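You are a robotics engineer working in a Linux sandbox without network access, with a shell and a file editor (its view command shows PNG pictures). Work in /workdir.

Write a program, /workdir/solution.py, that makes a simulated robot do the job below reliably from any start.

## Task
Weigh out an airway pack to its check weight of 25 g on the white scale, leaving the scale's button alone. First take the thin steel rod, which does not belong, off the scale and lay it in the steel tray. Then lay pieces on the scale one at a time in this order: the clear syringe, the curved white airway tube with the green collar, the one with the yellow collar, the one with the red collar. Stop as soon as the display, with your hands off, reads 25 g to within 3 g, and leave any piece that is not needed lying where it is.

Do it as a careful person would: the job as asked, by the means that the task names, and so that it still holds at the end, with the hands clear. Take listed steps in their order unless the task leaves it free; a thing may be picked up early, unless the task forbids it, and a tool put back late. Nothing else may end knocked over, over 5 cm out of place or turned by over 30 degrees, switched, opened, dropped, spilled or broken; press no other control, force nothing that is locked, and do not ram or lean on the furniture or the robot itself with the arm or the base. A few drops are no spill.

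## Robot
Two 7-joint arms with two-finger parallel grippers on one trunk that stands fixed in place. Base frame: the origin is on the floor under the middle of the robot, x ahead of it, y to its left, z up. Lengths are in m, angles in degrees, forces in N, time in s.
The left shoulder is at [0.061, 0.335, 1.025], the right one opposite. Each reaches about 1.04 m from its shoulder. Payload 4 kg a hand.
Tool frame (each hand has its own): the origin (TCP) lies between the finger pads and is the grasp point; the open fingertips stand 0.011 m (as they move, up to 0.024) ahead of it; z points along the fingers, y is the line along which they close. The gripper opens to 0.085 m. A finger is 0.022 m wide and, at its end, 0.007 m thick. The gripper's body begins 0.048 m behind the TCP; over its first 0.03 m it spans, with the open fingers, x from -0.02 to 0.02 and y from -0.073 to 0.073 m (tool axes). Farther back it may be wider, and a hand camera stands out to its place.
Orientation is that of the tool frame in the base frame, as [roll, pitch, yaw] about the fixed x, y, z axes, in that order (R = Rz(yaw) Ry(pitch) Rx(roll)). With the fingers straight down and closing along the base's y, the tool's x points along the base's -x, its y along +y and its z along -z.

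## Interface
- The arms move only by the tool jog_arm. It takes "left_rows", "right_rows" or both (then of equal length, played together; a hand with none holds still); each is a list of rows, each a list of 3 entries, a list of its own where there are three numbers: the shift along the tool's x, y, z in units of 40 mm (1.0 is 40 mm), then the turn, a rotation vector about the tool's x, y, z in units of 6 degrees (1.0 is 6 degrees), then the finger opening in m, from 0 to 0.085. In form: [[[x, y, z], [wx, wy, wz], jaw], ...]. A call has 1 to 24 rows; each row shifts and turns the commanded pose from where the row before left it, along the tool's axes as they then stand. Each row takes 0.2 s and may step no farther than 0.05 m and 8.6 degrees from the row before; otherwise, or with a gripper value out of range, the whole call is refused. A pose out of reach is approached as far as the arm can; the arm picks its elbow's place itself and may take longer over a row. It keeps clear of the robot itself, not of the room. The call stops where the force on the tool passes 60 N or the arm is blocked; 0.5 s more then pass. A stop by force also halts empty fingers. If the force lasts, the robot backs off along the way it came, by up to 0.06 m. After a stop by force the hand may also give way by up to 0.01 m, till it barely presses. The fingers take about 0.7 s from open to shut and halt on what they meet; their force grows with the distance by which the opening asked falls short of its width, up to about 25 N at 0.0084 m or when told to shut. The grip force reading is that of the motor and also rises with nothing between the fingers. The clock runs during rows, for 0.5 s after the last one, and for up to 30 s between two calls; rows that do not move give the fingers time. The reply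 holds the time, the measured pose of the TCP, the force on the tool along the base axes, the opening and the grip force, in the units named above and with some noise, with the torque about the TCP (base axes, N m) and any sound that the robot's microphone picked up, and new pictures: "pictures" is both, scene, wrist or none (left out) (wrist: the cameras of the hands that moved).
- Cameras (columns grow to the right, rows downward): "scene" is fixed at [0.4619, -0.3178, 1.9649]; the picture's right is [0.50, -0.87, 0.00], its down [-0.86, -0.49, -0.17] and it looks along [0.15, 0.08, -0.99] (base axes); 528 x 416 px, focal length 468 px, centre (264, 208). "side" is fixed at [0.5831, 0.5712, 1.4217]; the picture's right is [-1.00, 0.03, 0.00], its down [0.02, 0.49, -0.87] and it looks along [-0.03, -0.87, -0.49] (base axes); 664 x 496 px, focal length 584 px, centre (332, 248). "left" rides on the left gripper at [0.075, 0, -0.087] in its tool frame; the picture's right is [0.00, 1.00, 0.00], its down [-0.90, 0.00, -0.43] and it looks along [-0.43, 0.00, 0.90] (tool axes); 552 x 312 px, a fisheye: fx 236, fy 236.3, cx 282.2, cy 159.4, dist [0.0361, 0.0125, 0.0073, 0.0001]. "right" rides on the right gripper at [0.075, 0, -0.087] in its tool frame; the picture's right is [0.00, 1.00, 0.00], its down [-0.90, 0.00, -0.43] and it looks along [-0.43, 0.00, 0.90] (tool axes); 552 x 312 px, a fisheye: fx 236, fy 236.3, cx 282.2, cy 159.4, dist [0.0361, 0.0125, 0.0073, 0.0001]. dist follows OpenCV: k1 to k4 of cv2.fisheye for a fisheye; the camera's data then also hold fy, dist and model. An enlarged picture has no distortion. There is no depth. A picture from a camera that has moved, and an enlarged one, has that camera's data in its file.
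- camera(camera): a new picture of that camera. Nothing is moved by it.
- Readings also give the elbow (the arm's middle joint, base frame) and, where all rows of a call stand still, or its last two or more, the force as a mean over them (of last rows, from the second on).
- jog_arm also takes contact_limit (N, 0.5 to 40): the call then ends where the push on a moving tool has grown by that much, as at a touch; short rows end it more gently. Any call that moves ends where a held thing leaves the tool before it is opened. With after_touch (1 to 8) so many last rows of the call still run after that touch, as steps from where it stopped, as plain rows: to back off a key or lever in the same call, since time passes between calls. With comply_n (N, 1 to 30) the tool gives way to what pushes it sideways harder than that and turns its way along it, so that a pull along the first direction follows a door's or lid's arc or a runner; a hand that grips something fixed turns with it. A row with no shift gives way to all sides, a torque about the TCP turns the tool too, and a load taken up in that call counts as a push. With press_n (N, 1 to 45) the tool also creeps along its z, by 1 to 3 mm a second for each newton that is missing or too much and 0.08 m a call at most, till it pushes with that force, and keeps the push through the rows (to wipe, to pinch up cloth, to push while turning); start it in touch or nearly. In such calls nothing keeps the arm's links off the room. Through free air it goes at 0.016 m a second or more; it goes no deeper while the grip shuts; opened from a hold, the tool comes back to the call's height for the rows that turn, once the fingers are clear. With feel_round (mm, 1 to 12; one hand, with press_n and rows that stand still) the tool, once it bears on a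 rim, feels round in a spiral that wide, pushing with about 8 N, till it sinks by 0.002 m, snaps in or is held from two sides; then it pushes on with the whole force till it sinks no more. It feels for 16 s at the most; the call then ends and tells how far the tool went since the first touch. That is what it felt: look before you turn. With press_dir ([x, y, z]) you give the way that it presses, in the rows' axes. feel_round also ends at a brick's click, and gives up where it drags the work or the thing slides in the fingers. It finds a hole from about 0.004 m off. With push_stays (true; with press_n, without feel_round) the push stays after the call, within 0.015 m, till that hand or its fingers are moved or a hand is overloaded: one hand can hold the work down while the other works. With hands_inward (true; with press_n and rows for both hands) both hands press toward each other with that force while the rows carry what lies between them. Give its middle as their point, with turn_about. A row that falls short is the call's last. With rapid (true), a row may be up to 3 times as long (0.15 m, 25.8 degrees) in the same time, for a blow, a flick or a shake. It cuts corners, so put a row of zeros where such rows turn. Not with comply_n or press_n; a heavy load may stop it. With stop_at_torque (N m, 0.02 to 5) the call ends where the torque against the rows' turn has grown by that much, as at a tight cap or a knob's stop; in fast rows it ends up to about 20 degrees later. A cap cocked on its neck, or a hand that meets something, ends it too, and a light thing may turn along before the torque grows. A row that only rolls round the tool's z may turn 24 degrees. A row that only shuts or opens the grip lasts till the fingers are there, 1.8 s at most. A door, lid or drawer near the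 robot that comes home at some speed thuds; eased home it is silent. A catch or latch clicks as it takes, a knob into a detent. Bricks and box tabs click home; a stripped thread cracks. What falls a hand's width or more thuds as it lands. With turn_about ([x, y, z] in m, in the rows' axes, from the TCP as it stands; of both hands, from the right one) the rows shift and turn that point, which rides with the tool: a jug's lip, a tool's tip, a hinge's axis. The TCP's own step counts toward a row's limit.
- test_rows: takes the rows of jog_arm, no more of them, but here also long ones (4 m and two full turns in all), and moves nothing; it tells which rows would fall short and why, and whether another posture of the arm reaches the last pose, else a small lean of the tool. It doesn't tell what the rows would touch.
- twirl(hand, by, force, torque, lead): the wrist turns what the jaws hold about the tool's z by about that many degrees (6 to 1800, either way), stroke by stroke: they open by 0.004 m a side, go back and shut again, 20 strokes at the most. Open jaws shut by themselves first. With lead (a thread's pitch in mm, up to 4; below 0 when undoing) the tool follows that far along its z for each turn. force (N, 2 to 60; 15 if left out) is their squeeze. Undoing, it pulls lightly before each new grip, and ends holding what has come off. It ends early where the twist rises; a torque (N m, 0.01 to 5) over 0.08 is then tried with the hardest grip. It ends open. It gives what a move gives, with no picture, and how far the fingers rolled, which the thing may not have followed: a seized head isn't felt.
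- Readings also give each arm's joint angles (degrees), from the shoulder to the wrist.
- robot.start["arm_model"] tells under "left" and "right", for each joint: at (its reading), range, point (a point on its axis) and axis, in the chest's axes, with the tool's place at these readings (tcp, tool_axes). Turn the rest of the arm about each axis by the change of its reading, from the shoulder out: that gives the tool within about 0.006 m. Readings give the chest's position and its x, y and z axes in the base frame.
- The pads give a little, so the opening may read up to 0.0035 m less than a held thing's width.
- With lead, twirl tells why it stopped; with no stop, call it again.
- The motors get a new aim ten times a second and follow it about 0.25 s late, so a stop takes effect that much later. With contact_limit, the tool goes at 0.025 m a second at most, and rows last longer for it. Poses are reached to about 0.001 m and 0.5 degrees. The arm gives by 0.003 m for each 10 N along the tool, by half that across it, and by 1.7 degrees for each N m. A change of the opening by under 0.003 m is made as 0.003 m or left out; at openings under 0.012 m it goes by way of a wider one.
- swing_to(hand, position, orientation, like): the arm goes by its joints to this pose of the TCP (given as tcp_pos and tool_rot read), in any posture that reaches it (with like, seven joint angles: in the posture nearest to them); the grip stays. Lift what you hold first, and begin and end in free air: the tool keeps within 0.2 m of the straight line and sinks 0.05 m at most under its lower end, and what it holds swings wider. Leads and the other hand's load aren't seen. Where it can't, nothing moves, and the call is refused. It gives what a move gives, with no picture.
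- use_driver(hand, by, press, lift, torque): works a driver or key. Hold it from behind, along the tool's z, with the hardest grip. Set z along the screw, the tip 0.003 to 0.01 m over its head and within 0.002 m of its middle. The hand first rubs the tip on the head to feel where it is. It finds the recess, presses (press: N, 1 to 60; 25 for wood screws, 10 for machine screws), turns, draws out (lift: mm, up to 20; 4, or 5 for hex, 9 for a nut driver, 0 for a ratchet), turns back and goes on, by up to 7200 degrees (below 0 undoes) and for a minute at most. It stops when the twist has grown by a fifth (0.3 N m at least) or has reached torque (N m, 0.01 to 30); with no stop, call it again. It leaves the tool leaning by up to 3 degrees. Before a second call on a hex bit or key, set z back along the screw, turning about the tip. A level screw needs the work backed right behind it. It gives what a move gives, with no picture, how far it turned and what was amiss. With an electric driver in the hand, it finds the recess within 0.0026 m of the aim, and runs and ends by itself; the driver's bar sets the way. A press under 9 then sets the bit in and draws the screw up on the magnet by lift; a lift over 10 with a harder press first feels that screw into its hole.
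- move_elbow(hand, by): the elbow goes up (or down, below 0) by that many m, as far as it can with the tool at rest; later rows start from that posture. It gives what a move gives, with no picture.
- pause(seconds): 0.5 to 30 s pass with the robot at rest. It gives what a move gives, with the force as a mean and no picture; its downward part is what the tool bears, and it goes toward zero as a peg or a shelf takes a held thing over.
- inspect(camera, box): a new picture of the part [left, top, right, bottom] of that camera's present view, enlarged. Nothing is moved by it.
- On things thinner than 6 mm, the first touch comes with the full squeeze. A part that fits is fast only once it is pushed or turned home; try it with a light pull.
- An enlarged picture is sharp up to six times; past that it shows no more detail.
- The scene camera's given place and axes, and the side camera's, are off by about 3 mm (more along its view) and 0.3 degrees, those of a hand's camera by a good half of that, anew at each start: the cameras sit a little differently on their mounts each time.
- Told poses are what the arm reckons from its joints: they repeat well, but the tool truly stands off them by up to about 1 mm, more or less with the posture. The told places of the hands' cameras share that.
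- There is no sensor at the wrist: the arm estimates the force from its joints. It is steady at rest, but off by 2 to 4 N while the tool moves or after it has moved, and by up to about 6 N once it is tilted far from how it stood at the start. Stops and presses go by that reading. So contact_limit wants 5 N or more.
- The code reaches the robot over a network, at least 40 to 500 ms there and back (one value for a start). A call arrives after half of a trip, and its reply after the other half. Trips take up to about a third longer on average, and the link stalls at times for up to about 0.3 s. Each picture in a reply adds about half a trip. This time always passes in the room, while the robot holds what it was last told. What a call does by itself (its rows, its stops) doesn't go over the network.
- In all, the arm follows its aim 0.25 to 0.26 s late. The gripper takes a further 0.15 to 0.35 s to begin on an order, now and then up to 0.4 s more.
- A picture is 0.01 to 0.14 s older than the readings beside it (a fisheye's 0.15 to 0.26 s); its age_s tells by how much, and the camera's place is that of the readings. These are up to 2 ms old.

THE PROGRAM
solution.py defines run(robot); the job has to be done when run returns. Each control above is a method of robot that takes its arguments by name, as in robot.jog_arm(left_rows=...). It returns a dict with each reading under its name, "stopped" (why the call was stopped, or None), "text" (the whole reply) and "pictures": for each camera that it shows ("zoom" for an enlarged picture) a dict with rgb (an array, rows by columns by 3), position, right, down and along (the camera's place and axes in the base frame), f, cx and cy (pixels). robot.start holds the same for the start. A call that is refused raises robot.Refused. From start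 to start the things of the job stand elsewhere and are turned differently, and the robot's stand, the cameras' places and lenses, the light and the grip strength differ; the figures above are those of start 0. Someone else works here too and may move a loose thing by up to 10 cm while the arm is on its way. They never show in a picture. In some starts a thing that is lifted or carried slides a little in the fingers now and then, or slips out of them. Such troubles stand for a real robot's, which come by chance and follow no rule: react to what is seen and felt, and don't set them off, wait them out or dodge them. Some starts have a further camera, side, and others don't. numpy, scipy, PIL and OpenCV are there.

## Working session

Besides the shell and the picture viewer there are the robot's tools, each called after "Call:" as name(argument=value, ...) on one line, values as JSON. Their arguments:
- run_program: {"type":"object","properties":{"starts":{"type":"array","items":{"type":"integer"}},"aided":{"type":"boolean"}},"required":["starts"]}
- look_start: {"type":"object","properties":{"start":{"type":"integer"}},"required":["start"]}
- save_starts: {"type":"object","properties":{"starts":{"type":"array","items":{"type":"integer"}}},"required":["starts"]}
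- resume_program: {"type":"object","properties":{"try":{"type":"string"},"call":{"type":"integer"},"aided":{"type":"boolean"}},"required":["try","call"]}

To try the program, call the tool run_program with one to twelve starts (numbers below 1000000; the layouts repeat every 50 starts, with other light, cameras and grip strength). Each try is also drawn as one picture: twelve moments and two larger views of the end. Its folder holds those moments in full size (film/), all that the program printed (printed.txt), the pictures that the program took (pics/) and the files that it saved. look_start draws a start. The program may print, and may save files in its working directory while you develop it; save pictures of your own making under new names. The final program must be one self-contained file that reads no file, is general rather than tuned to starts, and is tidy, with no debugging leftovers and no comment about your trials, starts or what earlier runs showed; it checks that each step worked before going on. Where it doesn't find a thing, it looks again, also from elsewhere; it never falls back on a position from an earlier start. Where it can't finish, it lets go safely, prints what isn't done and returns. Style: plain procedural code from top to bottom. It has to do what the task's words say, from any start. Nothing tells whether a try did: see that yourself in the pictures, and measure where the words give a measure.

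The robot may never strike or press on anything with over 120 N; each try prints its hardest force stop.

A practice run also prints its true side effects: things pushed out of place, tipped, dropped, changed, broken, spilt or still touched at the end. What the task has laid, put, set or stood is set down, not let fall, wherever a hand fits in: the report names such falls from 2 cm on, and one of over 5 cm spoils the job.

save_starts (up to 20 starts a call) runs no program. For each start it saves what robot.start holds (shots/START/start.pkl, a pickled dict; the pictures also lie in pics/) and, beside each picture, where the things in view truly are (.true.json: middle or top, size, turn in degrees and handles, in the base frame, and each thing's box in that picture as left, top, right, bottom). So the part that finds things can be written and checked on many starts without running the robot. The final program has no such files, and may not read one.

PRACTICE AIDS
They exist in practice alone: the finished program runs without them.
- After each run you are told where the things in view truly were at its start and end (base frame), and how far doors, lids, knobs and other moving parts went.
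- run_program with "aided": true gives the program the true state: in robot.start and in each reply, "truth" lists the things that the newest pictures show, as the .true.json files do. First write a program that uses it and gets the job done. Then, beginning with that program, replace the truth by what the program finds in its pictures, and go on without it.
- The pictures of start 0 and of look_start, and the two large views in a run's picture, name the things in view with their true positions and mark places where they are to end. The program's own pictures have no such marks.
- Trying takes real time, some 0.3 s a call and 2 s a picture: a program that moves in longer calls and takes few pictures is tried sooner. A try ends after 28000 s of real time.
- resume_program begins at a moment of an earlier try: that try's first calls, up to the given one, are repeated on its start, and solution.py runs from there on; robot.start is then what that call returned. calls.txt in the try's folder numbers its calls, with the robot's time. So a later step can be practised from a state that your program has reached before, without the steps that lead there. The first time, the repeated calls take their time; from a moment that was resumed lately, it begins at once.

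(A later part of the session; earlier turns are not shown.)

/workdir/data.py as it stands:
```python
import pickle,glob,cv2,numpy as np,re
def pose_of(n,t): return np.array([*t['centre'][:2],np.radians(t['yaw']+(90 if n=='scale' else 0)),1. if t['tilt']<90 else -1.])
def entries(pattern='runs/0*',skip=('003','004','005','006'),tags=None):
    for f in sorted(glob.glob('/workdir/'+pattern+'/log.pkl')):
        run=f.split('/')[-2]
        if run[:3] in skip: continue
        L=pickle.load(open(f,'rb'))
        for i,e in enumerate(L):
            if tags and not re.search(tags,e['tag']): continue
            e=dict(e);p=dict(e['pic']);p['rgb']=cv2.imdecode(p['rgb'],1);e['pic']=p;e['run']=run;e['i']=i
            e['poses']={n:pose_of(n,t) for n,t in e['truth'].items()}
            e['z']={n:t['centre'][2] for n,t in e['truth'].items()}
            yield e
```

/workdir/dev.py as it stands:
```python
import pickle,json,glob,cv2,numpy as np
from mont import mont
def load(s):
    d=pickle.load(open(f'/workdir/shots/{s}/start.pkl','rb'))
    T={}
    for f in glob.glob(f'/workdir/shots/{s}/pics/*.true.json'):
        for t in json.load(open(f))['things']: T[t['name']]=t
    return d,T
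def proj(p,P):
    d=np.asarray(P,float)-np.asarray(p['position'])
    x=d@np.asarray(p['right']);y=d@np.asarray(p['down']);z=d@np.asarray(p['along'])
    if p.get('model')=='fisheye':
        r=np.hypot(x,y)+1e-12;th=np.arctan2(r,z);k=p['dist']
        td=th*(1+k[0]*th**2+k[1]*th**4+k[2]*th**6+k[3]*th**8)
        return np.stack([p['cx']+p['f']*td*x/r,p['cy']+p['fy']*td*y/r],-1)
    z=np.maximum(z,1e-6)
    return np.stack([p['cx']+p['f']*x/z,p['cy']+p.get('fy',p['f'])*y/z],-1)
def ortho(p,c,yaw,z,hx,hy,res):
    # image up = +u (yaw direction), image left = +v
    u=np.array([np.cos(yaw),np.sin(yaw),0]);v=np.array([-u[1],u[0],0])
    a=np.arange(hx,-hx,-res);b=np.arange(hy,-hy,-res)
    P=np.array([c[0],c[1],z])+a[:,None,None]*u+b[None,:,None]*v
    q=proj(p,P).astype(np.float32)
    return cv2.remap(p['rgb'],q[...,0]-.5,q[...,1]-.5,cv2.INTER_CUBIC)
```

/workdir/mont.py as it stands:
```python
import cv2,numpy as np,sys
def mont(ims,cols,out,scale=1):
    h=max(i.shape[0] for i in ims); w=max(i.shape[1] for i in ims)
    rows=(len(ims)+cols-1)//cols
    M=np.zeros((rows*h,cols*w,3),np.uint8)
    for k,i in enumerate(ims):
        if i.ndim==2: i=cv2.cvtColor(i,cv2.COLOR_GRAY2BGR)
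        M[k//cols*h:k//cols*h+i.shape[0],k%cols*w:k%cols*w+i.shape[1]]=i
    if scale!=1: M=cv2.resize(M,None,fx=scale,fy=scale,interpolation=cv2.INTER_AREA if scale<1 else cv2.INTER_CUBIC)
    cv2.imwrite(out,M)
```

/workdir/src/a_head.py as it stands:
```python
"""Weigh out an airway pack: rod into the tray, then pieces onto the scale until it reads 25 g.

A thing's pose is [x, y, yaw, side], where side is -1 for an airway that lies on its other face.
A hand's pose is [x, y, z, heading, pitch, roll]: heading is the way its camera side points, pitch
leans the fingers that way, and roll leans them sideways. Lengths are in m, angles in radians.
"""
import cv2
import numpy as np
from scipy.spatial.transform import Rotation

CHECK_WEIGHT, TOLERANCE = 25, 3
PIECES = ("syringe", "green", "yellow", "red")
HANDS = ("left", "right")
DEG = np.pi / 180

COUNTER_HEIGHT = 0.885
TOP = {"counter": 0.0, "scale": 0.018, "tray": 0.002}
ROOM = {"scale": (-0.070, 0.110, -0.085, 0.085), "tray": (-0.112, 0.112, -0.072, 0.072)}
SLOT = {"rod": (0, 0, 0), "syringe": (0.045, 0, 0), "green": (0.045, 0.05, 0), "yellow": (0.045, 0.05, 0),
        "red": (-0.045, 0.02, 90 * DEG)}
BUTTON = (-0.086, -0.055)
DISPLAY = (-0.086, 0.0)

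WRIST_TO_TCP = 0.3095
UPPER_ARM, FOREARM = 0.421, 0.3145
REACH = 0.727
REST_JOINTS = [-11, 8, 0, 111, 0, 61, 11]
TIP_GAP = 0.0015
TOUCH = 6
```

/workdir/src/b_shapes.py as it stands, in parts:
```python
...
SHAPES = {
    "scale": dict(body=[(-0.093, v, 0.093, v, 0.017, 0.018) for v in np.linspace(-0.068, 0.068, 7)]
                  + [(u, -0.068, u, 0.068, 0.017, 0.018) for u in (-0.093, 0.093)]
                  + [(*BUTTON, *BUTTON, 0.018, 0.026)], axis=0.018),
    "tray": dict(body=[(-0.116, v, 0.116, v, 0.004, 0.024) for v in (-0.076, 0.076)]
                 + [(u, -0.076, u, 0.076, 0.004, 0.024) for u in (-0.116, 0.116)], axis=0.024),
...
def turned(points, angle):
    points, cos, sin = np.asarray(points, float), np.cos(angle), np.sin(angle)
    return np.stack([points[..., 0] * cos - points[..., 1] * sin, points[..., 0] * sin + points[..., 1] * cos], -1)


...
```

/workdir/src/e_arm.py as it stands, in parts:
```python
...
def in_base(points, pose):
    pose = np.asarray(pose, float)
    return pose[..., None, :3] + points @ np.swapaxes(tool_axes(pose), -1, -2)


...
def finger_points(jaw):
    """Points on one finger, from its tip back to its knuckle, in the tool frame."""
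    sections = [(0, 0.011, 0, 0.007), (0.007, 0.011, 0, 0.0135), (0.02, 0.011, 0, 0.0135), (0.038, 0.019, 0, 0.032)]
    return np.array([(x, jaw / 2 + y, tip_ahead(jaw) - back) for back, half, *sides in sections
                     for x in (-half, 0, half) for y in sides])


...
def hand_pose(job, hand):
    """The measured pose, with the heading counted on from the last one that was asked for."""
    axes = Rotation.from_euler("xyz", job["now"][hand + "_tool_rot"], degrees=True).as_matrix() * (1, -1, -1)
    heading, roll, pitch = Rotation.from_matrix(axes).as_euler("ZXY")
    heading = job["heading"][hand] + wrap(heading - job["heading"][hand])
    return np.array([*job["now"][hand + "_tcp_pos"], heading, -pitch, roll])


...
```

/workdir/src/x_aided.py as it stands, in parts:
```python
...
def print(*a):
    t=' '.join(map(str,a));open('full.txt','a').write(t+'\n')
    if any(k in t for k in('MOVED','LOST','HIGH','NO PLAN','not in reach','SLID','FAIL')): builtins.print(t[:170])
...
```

View /workdir/v/o.png

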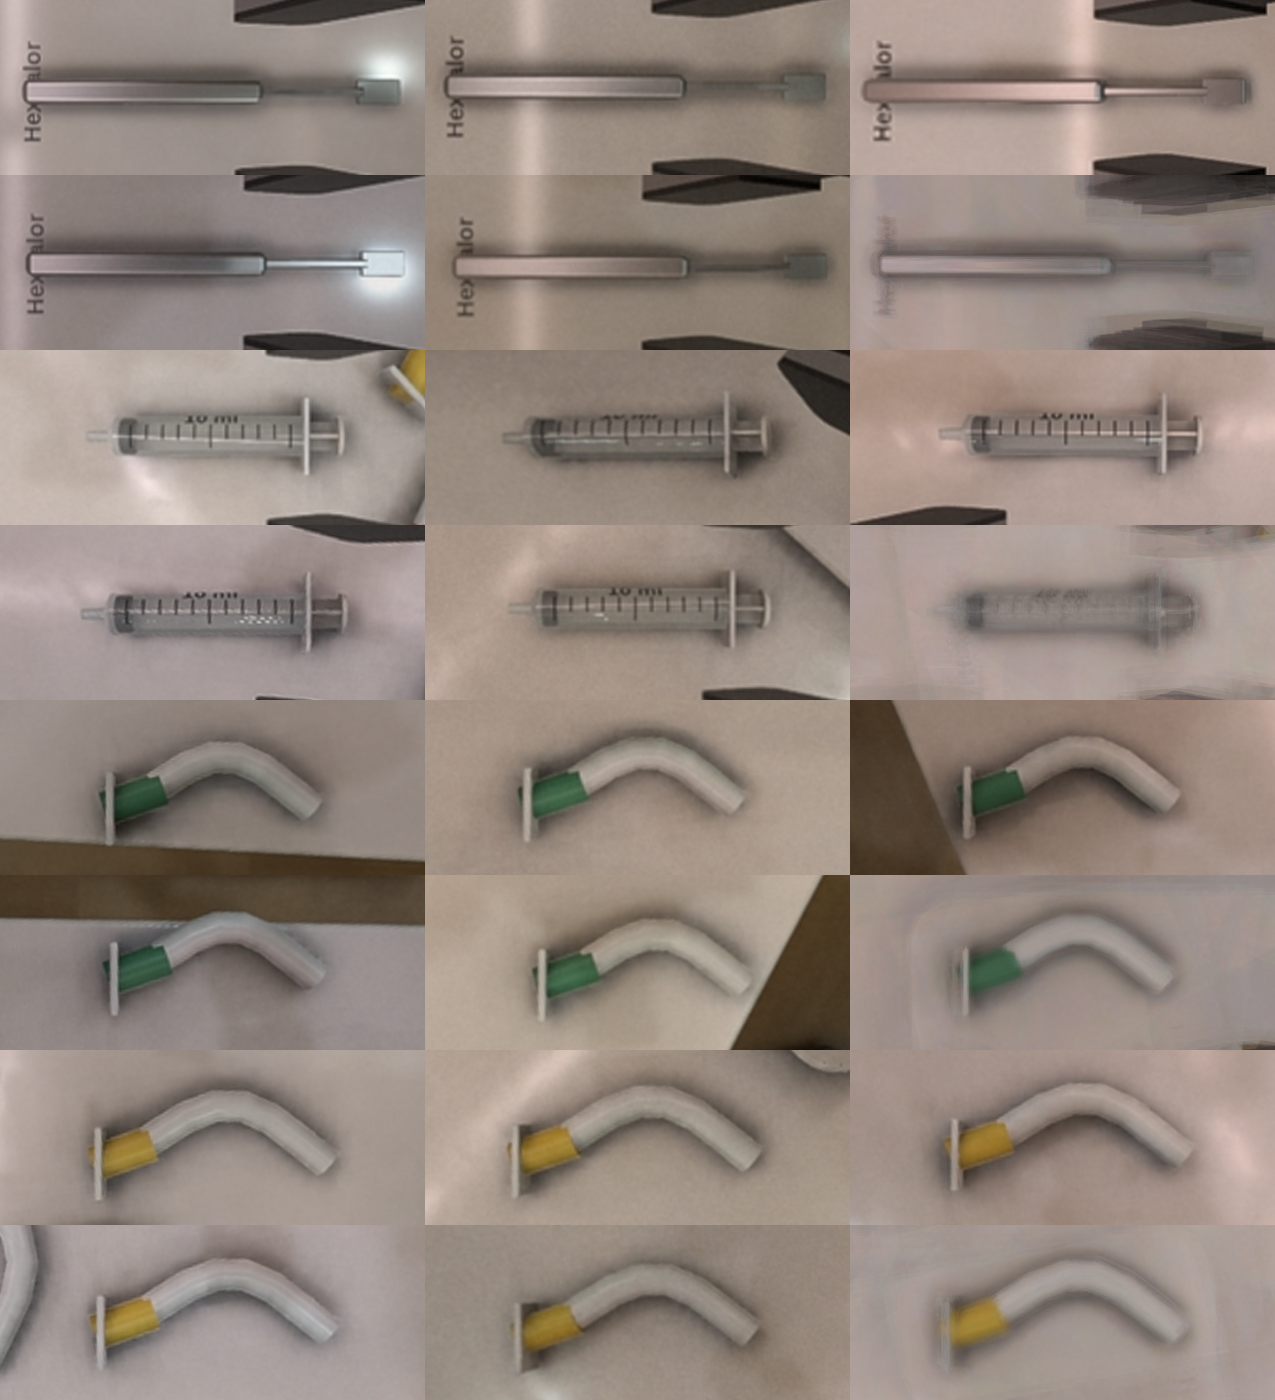

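Call:
run_program(starts=[54,25,71,31,32,38], aided=true)

```text
start 54: the program ran to its end; ended at 183 s after 98 calls; force stops 0; side effects: none; picture: runs/009_start54/film.png
truly, at the start (base frame, m): skin retractor middle [0.8, -0.15, 0.907], turned 180.0 degrees; steel instrument tray middle [0.829, -0.563, 0.897], turned -154.0 degrees; medium syringe middle [0.83, 0.055, 0.893], turned 69.0 degrees; swab scale middle [0.782, -0.15, 0.894], turned -90.0 degrees; green oral airway middle [0.618, -0.199, 0.892], turned -99.0 degrees; yellow oral airway middle [0.744, 0.046, 0.892], turned -62.0 degrees; swab scale tare button middle [0.696, -0.205, 0.904], slid to -0.0 (shut 0.0, open 0.002); red oral airway middle [0.763, 0.152, 0.892], turned -180.0 degrees
truly, at the end (base frame, m): skin retractor middle [0.829, -0.563, 0.893], turned -174.0 degrees; steel instrument tray middle [0.829, -0.563, 0.897], turned -153.0 degrees; medium syringe middle [0.821, -0.151, 0.911], turned 1.0 degrees; swab scale middle [0.782, -0.15, 0.894], turned -90.0 degrees; green oral airway middle [0.826, -0.206, 0.91], turned -180.0 degrees; yellow oral airway middle [0.832, -0.1, 0.91], turned -11.0 degrees; swab scale tare button middle [0.696, -0.205, 0.904], slid to -0.0 (shut 0.0, open 0.002)
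truly, parts that move: swab scale tare button slides from 0 (shut) to 2 (open) mm: -0 at the start, -0 to -0 on the way, -0 at the end
SLID yellow [0.005 0.001] 3 0.0352

start 25: the program ran to its end; ended at 195 s after 96 calls; force stops 0; side effects: none; picture: runs/009_start25/film.png
truly, at the start (base frame, m): skin retractor middle [0.79, -0.197, 0.907], turned 135.0 degrees; steel instrument tray middle [0.66, -0.535, 0.897], turned -110.0 degrees; medium syringe middle [0.944, -0.129, 0.893], turned 10.0 degrees; swab scale middle [0.777, -0.185, 0.894], turned -135.0 degrees; green oral airway middle [0.539, -0.24, 0.892], turned 128.0 degrees; yellow oral airway middle [0.881, 0.001, 0.892], turned -118.0 degrees; swab scale tare button middle [0.677, -0.163, 0.904], slid to -0.0 (shut 0.0, open 0.002)
truly, at the end (base frame, m): skin retractor middle [0.661, -0.534, 0.893], turned -120.0 degrees; steel instrument tray middle [0.66, -0.535, 0.897], turned -110.0 degrees; medium syringe middle [0.808, -0.217, 0.911], turned -34.0 degrees; swab scale middle [0.777, -0.185, 0.894], turned -135.0 degrees; green oral airway middle [0.769, -0.255, 0.91], turned 135.0 degrees; yellow oral airway middle [0.826, -0.164, 0.91], turned 134.0 degrees; swab scale tare button middle [0.677, -0.163, 0.904], slid to -0.0 (shut 0.0, open 0.002)
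truly, parts that move: swab scale tare button slides from 0 (shut) to 2 (open) mm: -0 at the start, -0 to -0 on the way, -0 at the end

start 71: the program ran to its end; ended at 188 s after 98 calls; force stops 0; side effects: none; picture: runs/009_start71/film.png
truly, at the start (base frame, m): skin retractor middle [0.758, 0.229, 0.907], turned -135.0 degrees; steel instrument tray middle [0.978, -0.005, 0.897], turned 116.0 degrees; medium syringe middle [0.66, 0.511, 0.893], turned -48.0 degrees; swab scale middle [0.745, 0.217, 0.894], turned -45.0 degrees; green oral airway middle [0.747, 0.031, 0.892], turned 22.0 degrees; yellow oral airway middle [0.593, 0.317, 0.892], turned 23.0 degrees; red oral airway middle [0.518, 0.417, 0.892], turned -135.0 degrees
truly, at the end (base frame, m): skin retractor middle [0.979, -0.005, 0.893], turned 155.0 degrees; steel instrument tray middle [0.978, -0.005, 0.897], turned 116.0 degrees; medium syringe middle [0.777, 0.25, 0.911], turned 25.0 degrees; swab scale middle [0.745, 0.217, 0.894], turned -45.0 degrees; green oral airway middle [0.795, 0.195, 0.91], turned 35.0 degrees; yellow oral airway middle [0.743, 0.291, 0.91], turned 35.0 degrees; red oral airway middle [0.518, 0.417, 0.892], turned -135.0 degrees; swab scale tare button middle [0.723, 0.117, 0.904], slid to -0.0 (shut 0.0, open 0.002)
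truly, parts that move: swab scale tare button slides from 0 (shut) to 2 (open) mm: -0 at the start, -0 to -0 on the way, -0 at the end

start 31: the program ran to its end; ended at 172 s after 96 calls; force stops 0; side effects: none; picture: runs/009_start31/film.png
truly, at the start (base frame, m): skin retractor middle [0.668, 0.319, 0.907], turned -135.0 degrees; steel instrument tray middle [0.952, 0.085, 0.897], turned 42.0 degrees; medium syringe middle [0.57, 0.467, 0.893], turned -56.0 degrees; swab scale middle [0.655, 0.306, 0.894], turned -45.0 degrees; green oral airway middle [0.745, -0.001, 0.892], turned -64.0 degrees; yellow oral airway middle [0.505, 0.366, 0.892], turned -150.0 degrees; red oral airway middle [0.429, 0.506, 0.892], turned -135.0 degrees; swab scale tare button middle [0.634, 0.206, 0.904], slid to -0.0 (shut 0.0, open 0.002)
truly, at the end (base frame, m): skin retractor middle [0.952, 0.084, 0.893], turned -178.0 degrees; steel instrument tray middle [0.952, 0.085, 0.897], turned 42.0 degrees; medium syringe middle [0.687, 0.338, 0.911], turned 35.0 degrees; swab scale middle [0.655, 0.306, 0.894], turned -45.0 degrees; green oral airway middle [0.651, 0.38, 0.91], turned 33.0 degrees; yellow oral airway middle [0.722, 0.295, 0.91], turned -145.0 degrees; red oral airway middle [0.429, 0.506, 0.892], turned -135.0 degrees; swab scale tare button middle [0.634, 0.206, 0.904], slid to -0.0 (shut 0.0, open 0.002)
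truly, parts that move: swab scale tare button slides from 0 (shut) to 2 (open) mm: -0 at the start, -0 to -0 on the way, -0 at the end; third counter door turns from 0 (shut) to 95 (open) degrees: 0 at the start, 0 to 0 on the way, 0 at the end
SLID green [0.0016 0.003 ] 2 0.0339

start 32: the program ran to its end; ended at 213 s after 97 calls; force stops 0; side effects: none; picture: runs/009_start32/film.png
truly, at the start (base frame, m): skin retractor middle [0.698, -0.093, 0.907], turned 180.0 degrees; steel instrument tray middle [0.637, -0.448, 0.897], turned -122.0 degrees; medium syringe middle [0.861, 0.066, 0.893], turned 96.0 degrees; swab scale middle [0.68, -0.093, 0.894], turned -90.0 degrees; green oral airway middle [0.552, -0.264, 0.892], turned -6.0 degrees; yellow oral airway middle [0.637, 0.054, 0.892], turned 76.0 degrees; swab scale tare button middle [0.594, -0.148, 0.904], slid to -0.0 (shut 0.0, open 0.002); red oral airway middle [0.661, 0.209, 0.892], turned 180.0 degrees
truly, at the end (base frame, m): skin retractor middle [0.637, -0.448, 0.893], turned -132.0 degrees; steel instrument tray middle [0.637, -0.448, 0.897], turned -122.0 degrees; medium syringe middle [0.723, -0.093, 0.911], turned 171.0 degrees; swab scale middle [0.68, -0.093, 0.894], turned -90.0 degrees; green oral airway middle [0.725, -0.039, 0.91], turned -10.0 degrees; yellow oral airway middle [0.719, -0.148, 0.91], turned 170.0 degrees; swab scale tare button middle [0.594, -0.148, 0.904], slid to -0.0 (shut 0.0, open 0.002); red oral airway middle [0.661, 0.209, 0.892], turned 180.0 degrees
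truly, parts that move: swab scale tare button slides from 0 (shut) to 2 (open) mm: -0 at the start, -0 to -0 on the way, -0 at the end

start 38: the program ran to its end; ended at 210 s after 96 calls; force stops 0; side effects: none; picture: runs/009_start38/film.png
truly, at the start (base frame, m): skin retractor middle [0.595, 0.313, 0.907], turned -135.0 degrees; steel instrument tray middle [0.909, 0.049, 0.897], turned -168.0 degrees; medium syringe middle [0.48, 0.534, 0.893], turned 34.0 degrees; swab scale middle [0.583, 0.3, 0.894], turned -45.0 degrees; green oral airway middle [0.676, 0.087, 0.892], turned 172.0 degrees; yellow oral airway middle [0.44, 0.369, 0.892], turned -54.0 degrees; red oral airway middle [0.356, 0.5, 0.892], turned -135.0 degrees; swab scale tare button middle [0.561, 0.2, 0.904], slid to -0.0 (shut 0.0, open 0.002)
truly, at the end (base frame, m): skin retractor middle [0.91, 0.049, 0.893], turned 172.0 degrees; steel instrument tray middle [0.909, 0.049, 0.897], turned -168.0 degrees; medium syringe middle [0.615, 0.332, 0.911], turned 35.0 degrees; swab scale middle [0.583, 0.3, 0.894], turned -45.0 degrees; green oral airway middle [0.653, 0.292, 0.91], turned -145.0 degrees; yellow oral airway middle [0.576, 0.371, 0.91], turned 36.0 degrees; red oral airway middle [0.356, 0.5, 0.892], turned -135.0 degrees; swab scale tare button middle [0.561, 0.2, 0.904], slid to -0.0 (shut 0.0, open 0.002)
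truly, parts that move: swab scale tare button slides from 0 (shut) to 2 (open) mm: -0 at the start, -0 to -0 on the way, -0 at the end
```

```bash
cd /workdir && cat > t_mean.py <<'E'
from data import *
from dev import ortho,mont
ims=[]
for e in entries(tags='^(survey|zoom-tile|carry-rod|laid-rod)',pattern='runs/00[89]_start[1257]*'):
    if 'tray' not in e['seen']: continue
    P=e['poses']['tray']
    im=ortho(e['pic'],P[:2],P[2]+np.pi/2,.909,0.11,0.15,0.001)
    if (im.max(2)==0).mean()>.25: continue
    im=im[...,::-1].copy();cv2.putText(im,e['tag'],(3,12),0,.45,(0,0,255))
    cv2.rectangle(im,(30,30),(270,190),(255,0,255),1) if len(ims)%5==0 else 0
    ims.append(im)
print(len(ims))
mont(ims[:25],5,'v/o.png',0.95)
E
python3 t_mean.py;  grep -h " park " runs/009_start*/full.txt | awk '{print $2,$7,$8,$9}' | sort | tr '\n' ';'
```

```text
40
left [-0.3, 7.9, 13.3,;left [-1.5, 7.4, 12.5,;left [-10.3, 8.0, 2.2,;left [-10.4, 7.7, 2.3,;left [-10.4, 8.1, 1.5,;left [-10.8, 8.1, 1.9,;left [-12.3, 7.2, 0.2,;left [-13.5, 7.6, -1.0,;left [-14.4, 8.0, -3.2,;left [-15.6, 7.6, -3.5,;left [-24.9, 7.8, -14.0,;left [-27.7, 8.9, -19.3,;left [-28.2, 8.5, -17.4,;left [-31.1, 9.2, -22.8,;left [-32.9, 8.6, -23.1,;left [-6.4, 7.8, 5.6,;left [-6.7, 7.8, 4.8,;left [-7.9, 7.8, 3.5,;left [-8.6, 7.8, 2.7,;left [-9.9, 7.8, 1.4,;left [16.8, 8.3, 33.7,;right [-10.0, 8.0, 0.9,;right [-10.1, 7.0, 3.0,;right [-10.4, 7.8, 0.8,;right [-10.5, 8.1, 2.0,;right [-11.3, 8.0, 1.0,;right [-11.8, 7.1, 0.8,;right [-19.5, 8.6, -9.3,;right [-20.0, 7.4, -8.4,;right [-21.5, 8.5, -11.8,;right [-24.1, 8.6, -14.7,;right [-26.6, 9.0, -17.9,;right [-36.2, 10.1, -29.3,;right [-8.8, 7.9, 2.3,;right [12.4, 6.5, 27.6,;right [16.5, 8.2, 33.3,;
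```

View /workdir/v/o.png

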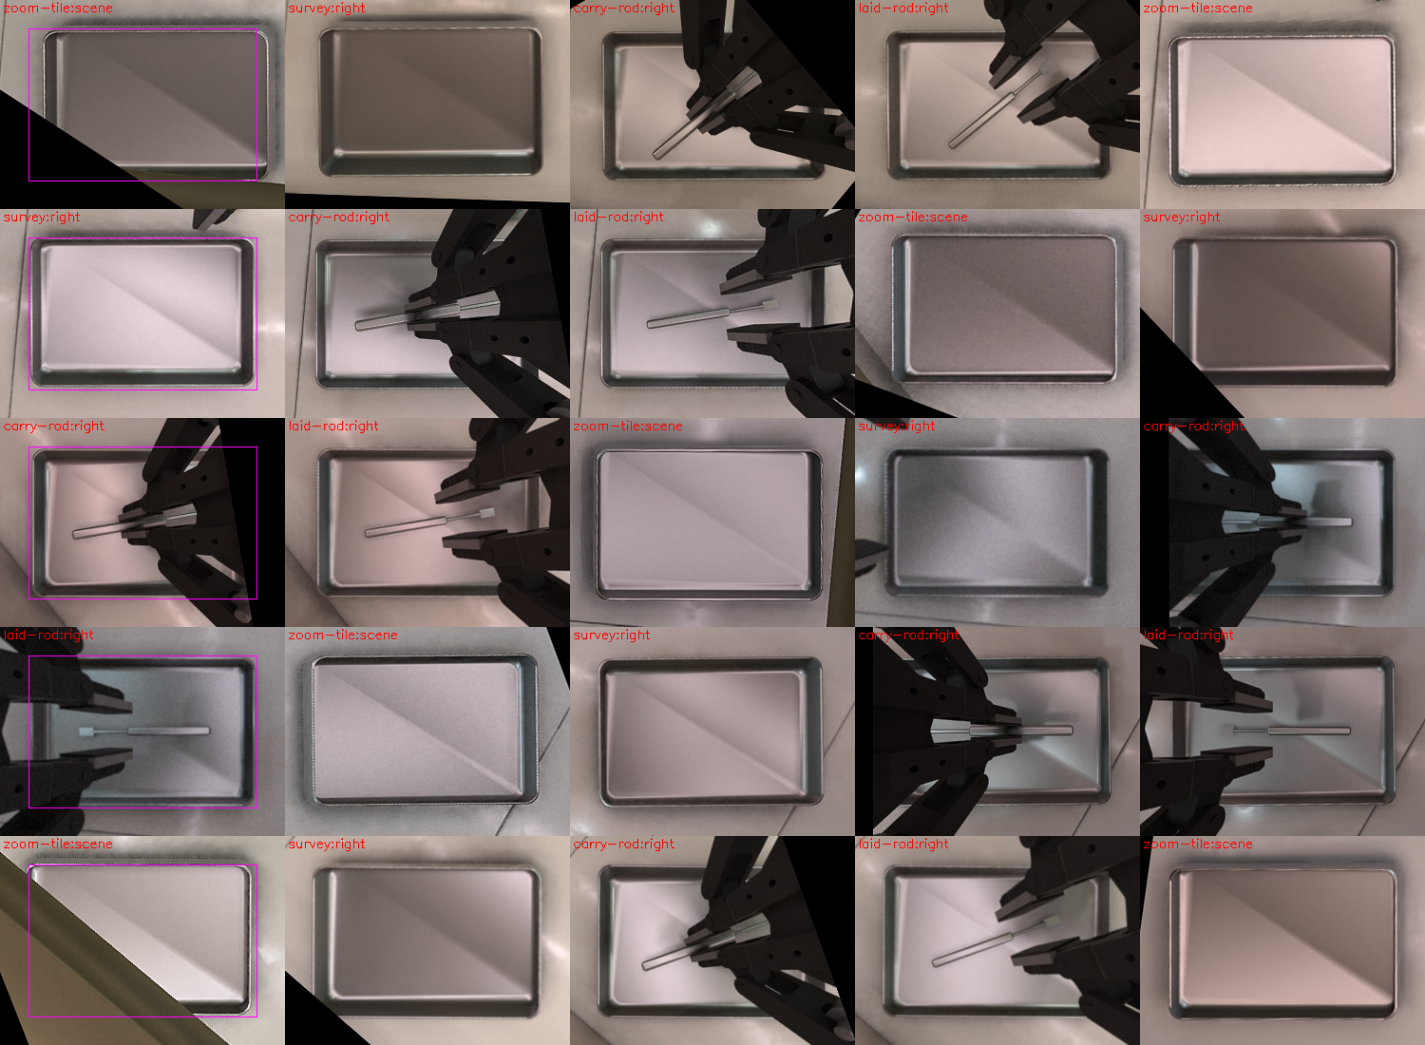

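```bash
cd /workdir && cat > src/c_vision.py <<'E'
# ---------------------------------------------------------------- outlines

def stroke(points, weight, kind=EDGE, up=0.0, radius=0.0):
    """Marks along a line, as rows of (x, y, normal, height over the thing's axis, radius, kind, weight).

    The normal points to the line's left. With a radius the marks lie on the flank of a round body.
    """
    points = np.array(points, float)
    marks = []
    for a, b in zip(points, points[1:]):
        count = int(np.ceil(np.linalg.norm(b - a) / 0.003))
        normal = np.arctan2(b[0] - a[0], a[1] - b[1])
        marks += [(*(a + (b - a) * (i + 0.5) / count), normal, up, radius, kind) for i in range(count)]
    return np.column_stack([marks, np.full(len(marks), weight / len(marks))])


def flanks(points, weight, radius, kind=EDGE):
    return np.vstack([stroke(line, weight / 2, kind, radius=radius) for line in (points, points[::-1])])


def across(x, half, weight, y=0.0, up=0.0):
    return stroke([(x, y - half), (x, y + half)], weight, up=up)


def rounded(half_x, half_y, corner):
    """A closed line, clockwise, round a rectangle with round corners."""
    arc = np.linspace(90, 0, 4) * DEG
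    quarter = corner * np.column_stack([np.cos(arc), np.sin(arc)]) + (half_x - corner, half_y - corner)
    half = np.vstack([quarter, quarter[::-1] * (1, -1)])
    return np.vstack([half, -half, half[:1]])


def airway_outline(spine):
    way = (spine[1] - spine[0]) / np.linalg.norm(spine[1] - spine[0])
    collar = spine[0] + np.outer((0.004, 0.019, 0.023), way)
    tip = turned((spine[-1] - spine[-2]) / np.linalg.norm(spine[-1] - spine[-2]), np.pi / 2)
    tube = np.vstack([collar[2], spine[2:]])
    return [flanks(tube, 2, 0.006), flanks(tube, -3, 0.006, RISE), flanks(collar[:2], 0.7, 0.007),
            stroke([spine[-1] - 0.005 * tip, spine[-1] + 0.005 * tip], 0.5),
            across(spine[0, 0], 0.014, 1, spine[0, 1], 0.007),
            flanks(collar[:2], 3, 0.003, TINT), stroke(tube[1:], -3, TINT)]


OUTLINES = {name: np.vstack(parts) for name, parts in {
    "scale": [stroke(rounded(0.11, 0.085, 0.017), 3), stroke(rounded(0.11, 0.085, 0.017), -1, RISE),
              stroke(rounded(0.0118, 0.03, 0.001) + DISPLAY, 1, RISE),
              stroke(rounded(0.009, 0.009, 0.0089) + BUTTON, 1, RISE, up=0.003)],
    "tray": [stroke(rounded(0.118, 0.078, 0.012), 2), stroke(rounded(0.109, 0.069, 0.008), 1, up=-0.02)],
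    "rod": [flanks([(-0.073, 0), (0.018, 0)], 3, 0.0045), flanks([(0.022, 0), (0.056, 0)], 1.5, 0.0016),
            flanks([(0.058, 0), (0.074, 0)], 0.7, 0.005), across(-0.075, 0.004, 0.6), across(0.0195, 0.004, 0.6),
            across(0.057, 0.005, 0.4), across(0.075, 0.005, 0.6)],
    "syringe": [flanks([(-0.039, 0), (0.034, 0)], 3, 0.008), flanks([(-0.05, 0), (-0.043, 0)], 0.3, 0.002),
                stroke([(-0.036, 0), (0.03, 0)], 2, TICKS, up=0.007),
                across(-0.039, 0.006, 0.5), across(0.0375, 0.015, 1.5, up=0.005), across(0.0515, 0.006, 0.7)],
    **{name: airway_outline(SHAPES[name]["spine"]) for name in COLLARS},
}.items()}


# ---------------------------------------------------------------- seeing

def project(picture, points):
    offset = np.asarray(points, float) - picture["position"]
    depth = np.maximum(offset @ picture["along"], 0.01)
    return np.stack([picture["cx"] + picture["f"] * (offset @ picture["right"]) / depth,
                     picture["cy"] + picture["f"] * (offset @ picture["down"]) / depth], -1)


def lay_flat(picture, frame, height, xs, ys):
    """What a picture shows of a level plane, over a grid in a frame's axes, and where it shows anything."""
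    grid = np.stack(np.meshgrid(xs, ys), -1)
    points = np.dstack([frame[:2] + turned(grid, frame[2]), np.full(grid.shape[:2], height)])
    pixels = (project(picture, points) - 0.5).astype(np.float32)
    image = cv2.remap(picture["rgb"], pixels, None, cv2.INTER_CUBIC, borderMode=cv2.BORDER_REPLICATE)
    return image.astype(np.float32), cv2.remap(picture["clear"], pixels, None, cv2.INTER_NEAREST) > 0


def tint(image, seen, name):
    """How much each pixel has the colour of an airway's collar."""
    if name not in COLLARS:
        return np.zeros(seen.shape)
    light = image.sum(-1)
    colour = image - np.median(image[seen & (light >= np.median(light[seen]))], 0)
    colour -= colour.mean(-1, keepdims=True)
    wanted = np.log(COLLARS[name]) - np.log(COLLARS[name]).mean()
    strength = colour @ wanted / np.linalg.norm(wanted)
    likeness = strength / (np.linalg.norm(colour, axis=-1) + 1e-6)
    return np.clip(strength / 0.3, 0, 1) * np.clip((likeness - 0.75) / 0.15, 0, 1)


def fields(image, seen, name):
    """Maps that marks are matched with: collar colour, rise of brightness, and edges of either sign."""
    image = np.log(cv2.GaussianBlur(image, (0, 0), 0.8) + 8)
    slope = cv2.Sobel(image, -1, 1, 0, scale=1 / 8) + 1j * cv2.Sobel(image, -1, 0, 1, scale=1 / 8)
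    energy = (np.abs(slope) ** 2).mean(-1)
    energy = energy + max(FAINT_EDGE ** 2, 8 * np.median(energy[seen]))
    return np.array([tint(image, seen, name), slope.mean(-1) / np.sqrt(energy), (slope ** 2).mean(-1) / energy]) * seen


def marks_at(name, poses, lean):
    """Where a thing's marks appear on the plane of its axis, and the values that the fields should have there.

    Poses are [x, y, yaw, side, size]; lean is how far the line of sight runs sideways as it sinks.
    """
    marks = OUTLINES[name]
    poses = poses[:, None]
    angle = poses[..., 2] + poses[..., 3] * marks[:, 2]
    normal, lean = np.exp(1j * angle), complex(*lean)
    own = (marks[:, 0] + 1j * poses[..., 3] * marks[:, 1]) * np.exp(1j * poses[..., 2])
    flank = normal * marks[:, 4] * np.hypot(1, (lean / normal).real)
    spots = poses[..., 0] + 1j * poses[..., 1] + poses[..., 4] * (own + flank + lean * marks[:, 3])
    order = np.minimum(marks[:, 5], EDGE).astype(int)
    return spots, order, marks[:, 6] * normal ** order * np.where(marks[:, 5] == TICKS, -1, 1)


def rough_poses(name, maps, grain, lean, yaws, reach):
    """The likeliest few poses of a thing, counted from the middle of the maps."""
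    small = maps.reshape(3, -1, 3, maps.shape[2] // 3, 3).mean((2, 4))
    count = small.shape[1]
    spectra = np.fft.fft2(small)
    along = (np.arange(count) - (count - 1) / 2) * 3 * grain
    inside = np.hypot(*np.meshgrid(along, along)) <= reach
    poses = np.array([(0, 0, yaw, side, 1) for side in ((1, -1) if name in COLLARS else (1,)) for yaw in yaws])
    spots, order, values = marks_at(name, poses, lean)
    peaks = []
    for pose, spot, value in zip(poses, spots / (3 * grain), values):
        stencil = np.zeros(small.shape, complex)
        np.add.at(stencil, (order, np.round(spot.imag).astype(int), np.round(spot.real).astype(int)), value)
        match = np.fft.ifft2(sum(spectra[i] * np.fft.fft2(stencil[i]).conj() for i in set(order))).real * inside
        row, column = np.unravel_index(match.argmax(), match.shape)
        peaks.append((match[row, column], pose + (along[column], along[row], 0, 0, 0)))
    found = []
    for _, pose in sorted(peaks, key=lambda peak: -peak[0]):
        if all(np.abs((pose - other) / (0.015, 0.015, 25 * DEG, 1, 1)).max() > 1 for other in found):
            found.append(pose)
    return found[:4]


def fit(name, maps, seen, grain, lean, pose):
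    """Refine a pose; gives it with how well the visible marks match, and their share of all marks."""
    weights = np.abs(OUTLINES[name][:, 6]) * ((OUTLINES[name][:, 5] != TINT) | (OUTLINES[name][:, 6] > 0))
    length = np.hypot(*OUTLINES[name][:, :2].T).max()
    moves = np.stack(np.meshgrid(*[(0, -1, 1)] * 3, 0, (0, -1, 1)), -1).reshape(-1, 5) / (1, 1, length, 1, 2 * length)
    for step in np.array((2, 2, 1.4, 1, 1, 0.7, 0.5, 0.5)) * grain:
        poses = pose + moves * step
        poses[:, 4] = np.clip(poses[:, 4], 0.95, 1.05)
        spots, order, values = marks_at(name, poses, lean)
        rows, columns = (np.clip(np.round(axis / grain + (len(seen) - 1) / 2), 0, len(seen) - 1).astype(int)
                         for axis in (spots.imag, spots.real))
        match = (maps[order, rows, columns] * values.conj()).real.sum(-1) / weights.sum()
        best = match.argmax()
        pose = poses[best]
    share = seen[rows[best], columns[best]] @ weights / weights.sum()
    return match[best] / max(share, 0.2), share, pose


def find(picture, name, height, middle, reach, yaws=None):
    """Look for a thing within reach of a point: (how well it matches, share of it in view, pose), best first."""
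    grain = max(0.0015 if name in ROOM else 0.001, reach / 350)
    count = 3 * next_fast_len(int((reach + np.hypot(*OUTLINES[name][:, :2].T).max() + 0.02) / (1.5 * grain)))
    along = (np.arange(count) - (count - 1) / 2) * grain
    image, seen = lay_flat(picture, np.array([*middle, 0]), height, along, along)
    seen = cv2.erode(seen.astype(np.uint8), np.ones((5, 5))) > 0
    if seen.sum() < 1000:
        return []
    maps = fields(image, seen, name)
    eye = np.asarray(picture["position"])
    lean = (middle - eye[:2]) / (eye[2] - height)
    found = []
    for pose in rough_poses(name, maps, grain, lean, np.arange(0, 360, 5) * DEG if yaws is None else yaws, reach):
        match, share, pose = fit(name, maps, seen, grain, lean + pose[:2] / (eye[2] - height), pose)
        found.append((match, share, pose + (*middle, 0, 0, 0)))
    return sorted(found, key=lambda sighting: -sighting[0] * np.sqrt(sighting[1]))


def own_hand(job, hand, picture):
    """The part of a hand camera's picture that its own fingers leave clear."""
    jaw = job["now"][hand + "_grip_width"]
    clear = np.ones(picture["rgb"].shape[:2], np.uint8)
    finger = finger_points(jaw)
    link = np.vstack([finger[-6:], [(x, y, -0.07) for x in (-0.02, 0.02) for y in (0.005, 0.045 + jaw / 3)]])
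    palm = np.array([(x, y, z) for x in (-0.02, 0.02) for y in (-0.04, 0.04) for z in (-0.05, -0.08)])
    for part in (finger[:-6], finger[-12:], link, palm):
        for mirror in (1, -1):
            pixels = project(picture, in_base(part * (1, mirror, 1), hand_pose(job, hand)))
            cv2.fillConvexPoly(clear, cv2.convexHull(np.round(pixels).astype(np.int32)), 0)
    return cv2.erode(clear, np.ones((9, 9)))


E
python3 - <<'E'
s=open('/workdir/src/a_head.py').read()
s=s.replace("from scipy.spatial","from scipy.fft import next_fast_len\nfrom scipy.spatial")
s=s.replace("\nWRIST_TO_TCP","""COLLARS = {"green": (0.4, 0.75, 0.55), "yellow": (1.05, 0.85, 0.3), "red": (0.9, 0.36, 0.37)}

TINT, RISE, EDGE, TICKS = range(4)
FAINT_EDGE = 0.015

WRIST_TO_TCP""",1)
open('/workdir/src/a_head.py','w').write(s)
E
cat > lib.py <<'E'
from data import *
from mont import mont
import time,sys
exec(''.join(open(f'/workdir/src/{n}.py').read() for n in ['a_head','b_shapes','c_vision','e_arm','f_plan']))
def prep(e):
    p=e['pic'];cam=e['tag'].split(':')[-1]
    if cam in HANDS:
        job=dict(now=e['now'],heading={cam:0})
        p['clear']=own_hand(job,cam,p)
    else: p['clear']=np.ones(p['rgb'].shape[:2],np.uint8)
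    return p
def draw(im,p,name,pose,z,col):
    eye=np.array(p['position']);lean=(pose[:2]-eye[:2])/(eye[2]-z)
    s,o,v=marks_at(name,np.array([[*pose[:4],pose[4] if len(pose)>4 else 1]]),lean)
    for q in project(p,np.column_stack([s[0].real,s[0].imag,z+0*s[0].real])): cv2.circle(im,(int(q[0]),int(q[1])),1,col,-1)
E
cat > t_mask.py <<'E'
from lib import *
ims=[]
for e in entries(pattern='runs/008_start2',tags='(left|right)$'):
    if not e['tag'].startswith(('survey','view-rod','carry-rod','carry-green','hover-syr','laid-yel','shut-syr')): continue
    p=prep(e);im=p['rgb'][...,::-1].copy();im[p['clear']==0,0]=150
    for n in e['seen']: draw(im,p,n,e['poses'][n],e['z'][n]+(SHAPES[n]['axis']/2 if n in ROOM else 0),(0,0,255))
    ims.append(im)
mont(ims[:9],3,'v/o.png',0.8)
E
python3 t_mask.py
```

```text
(no output)
```

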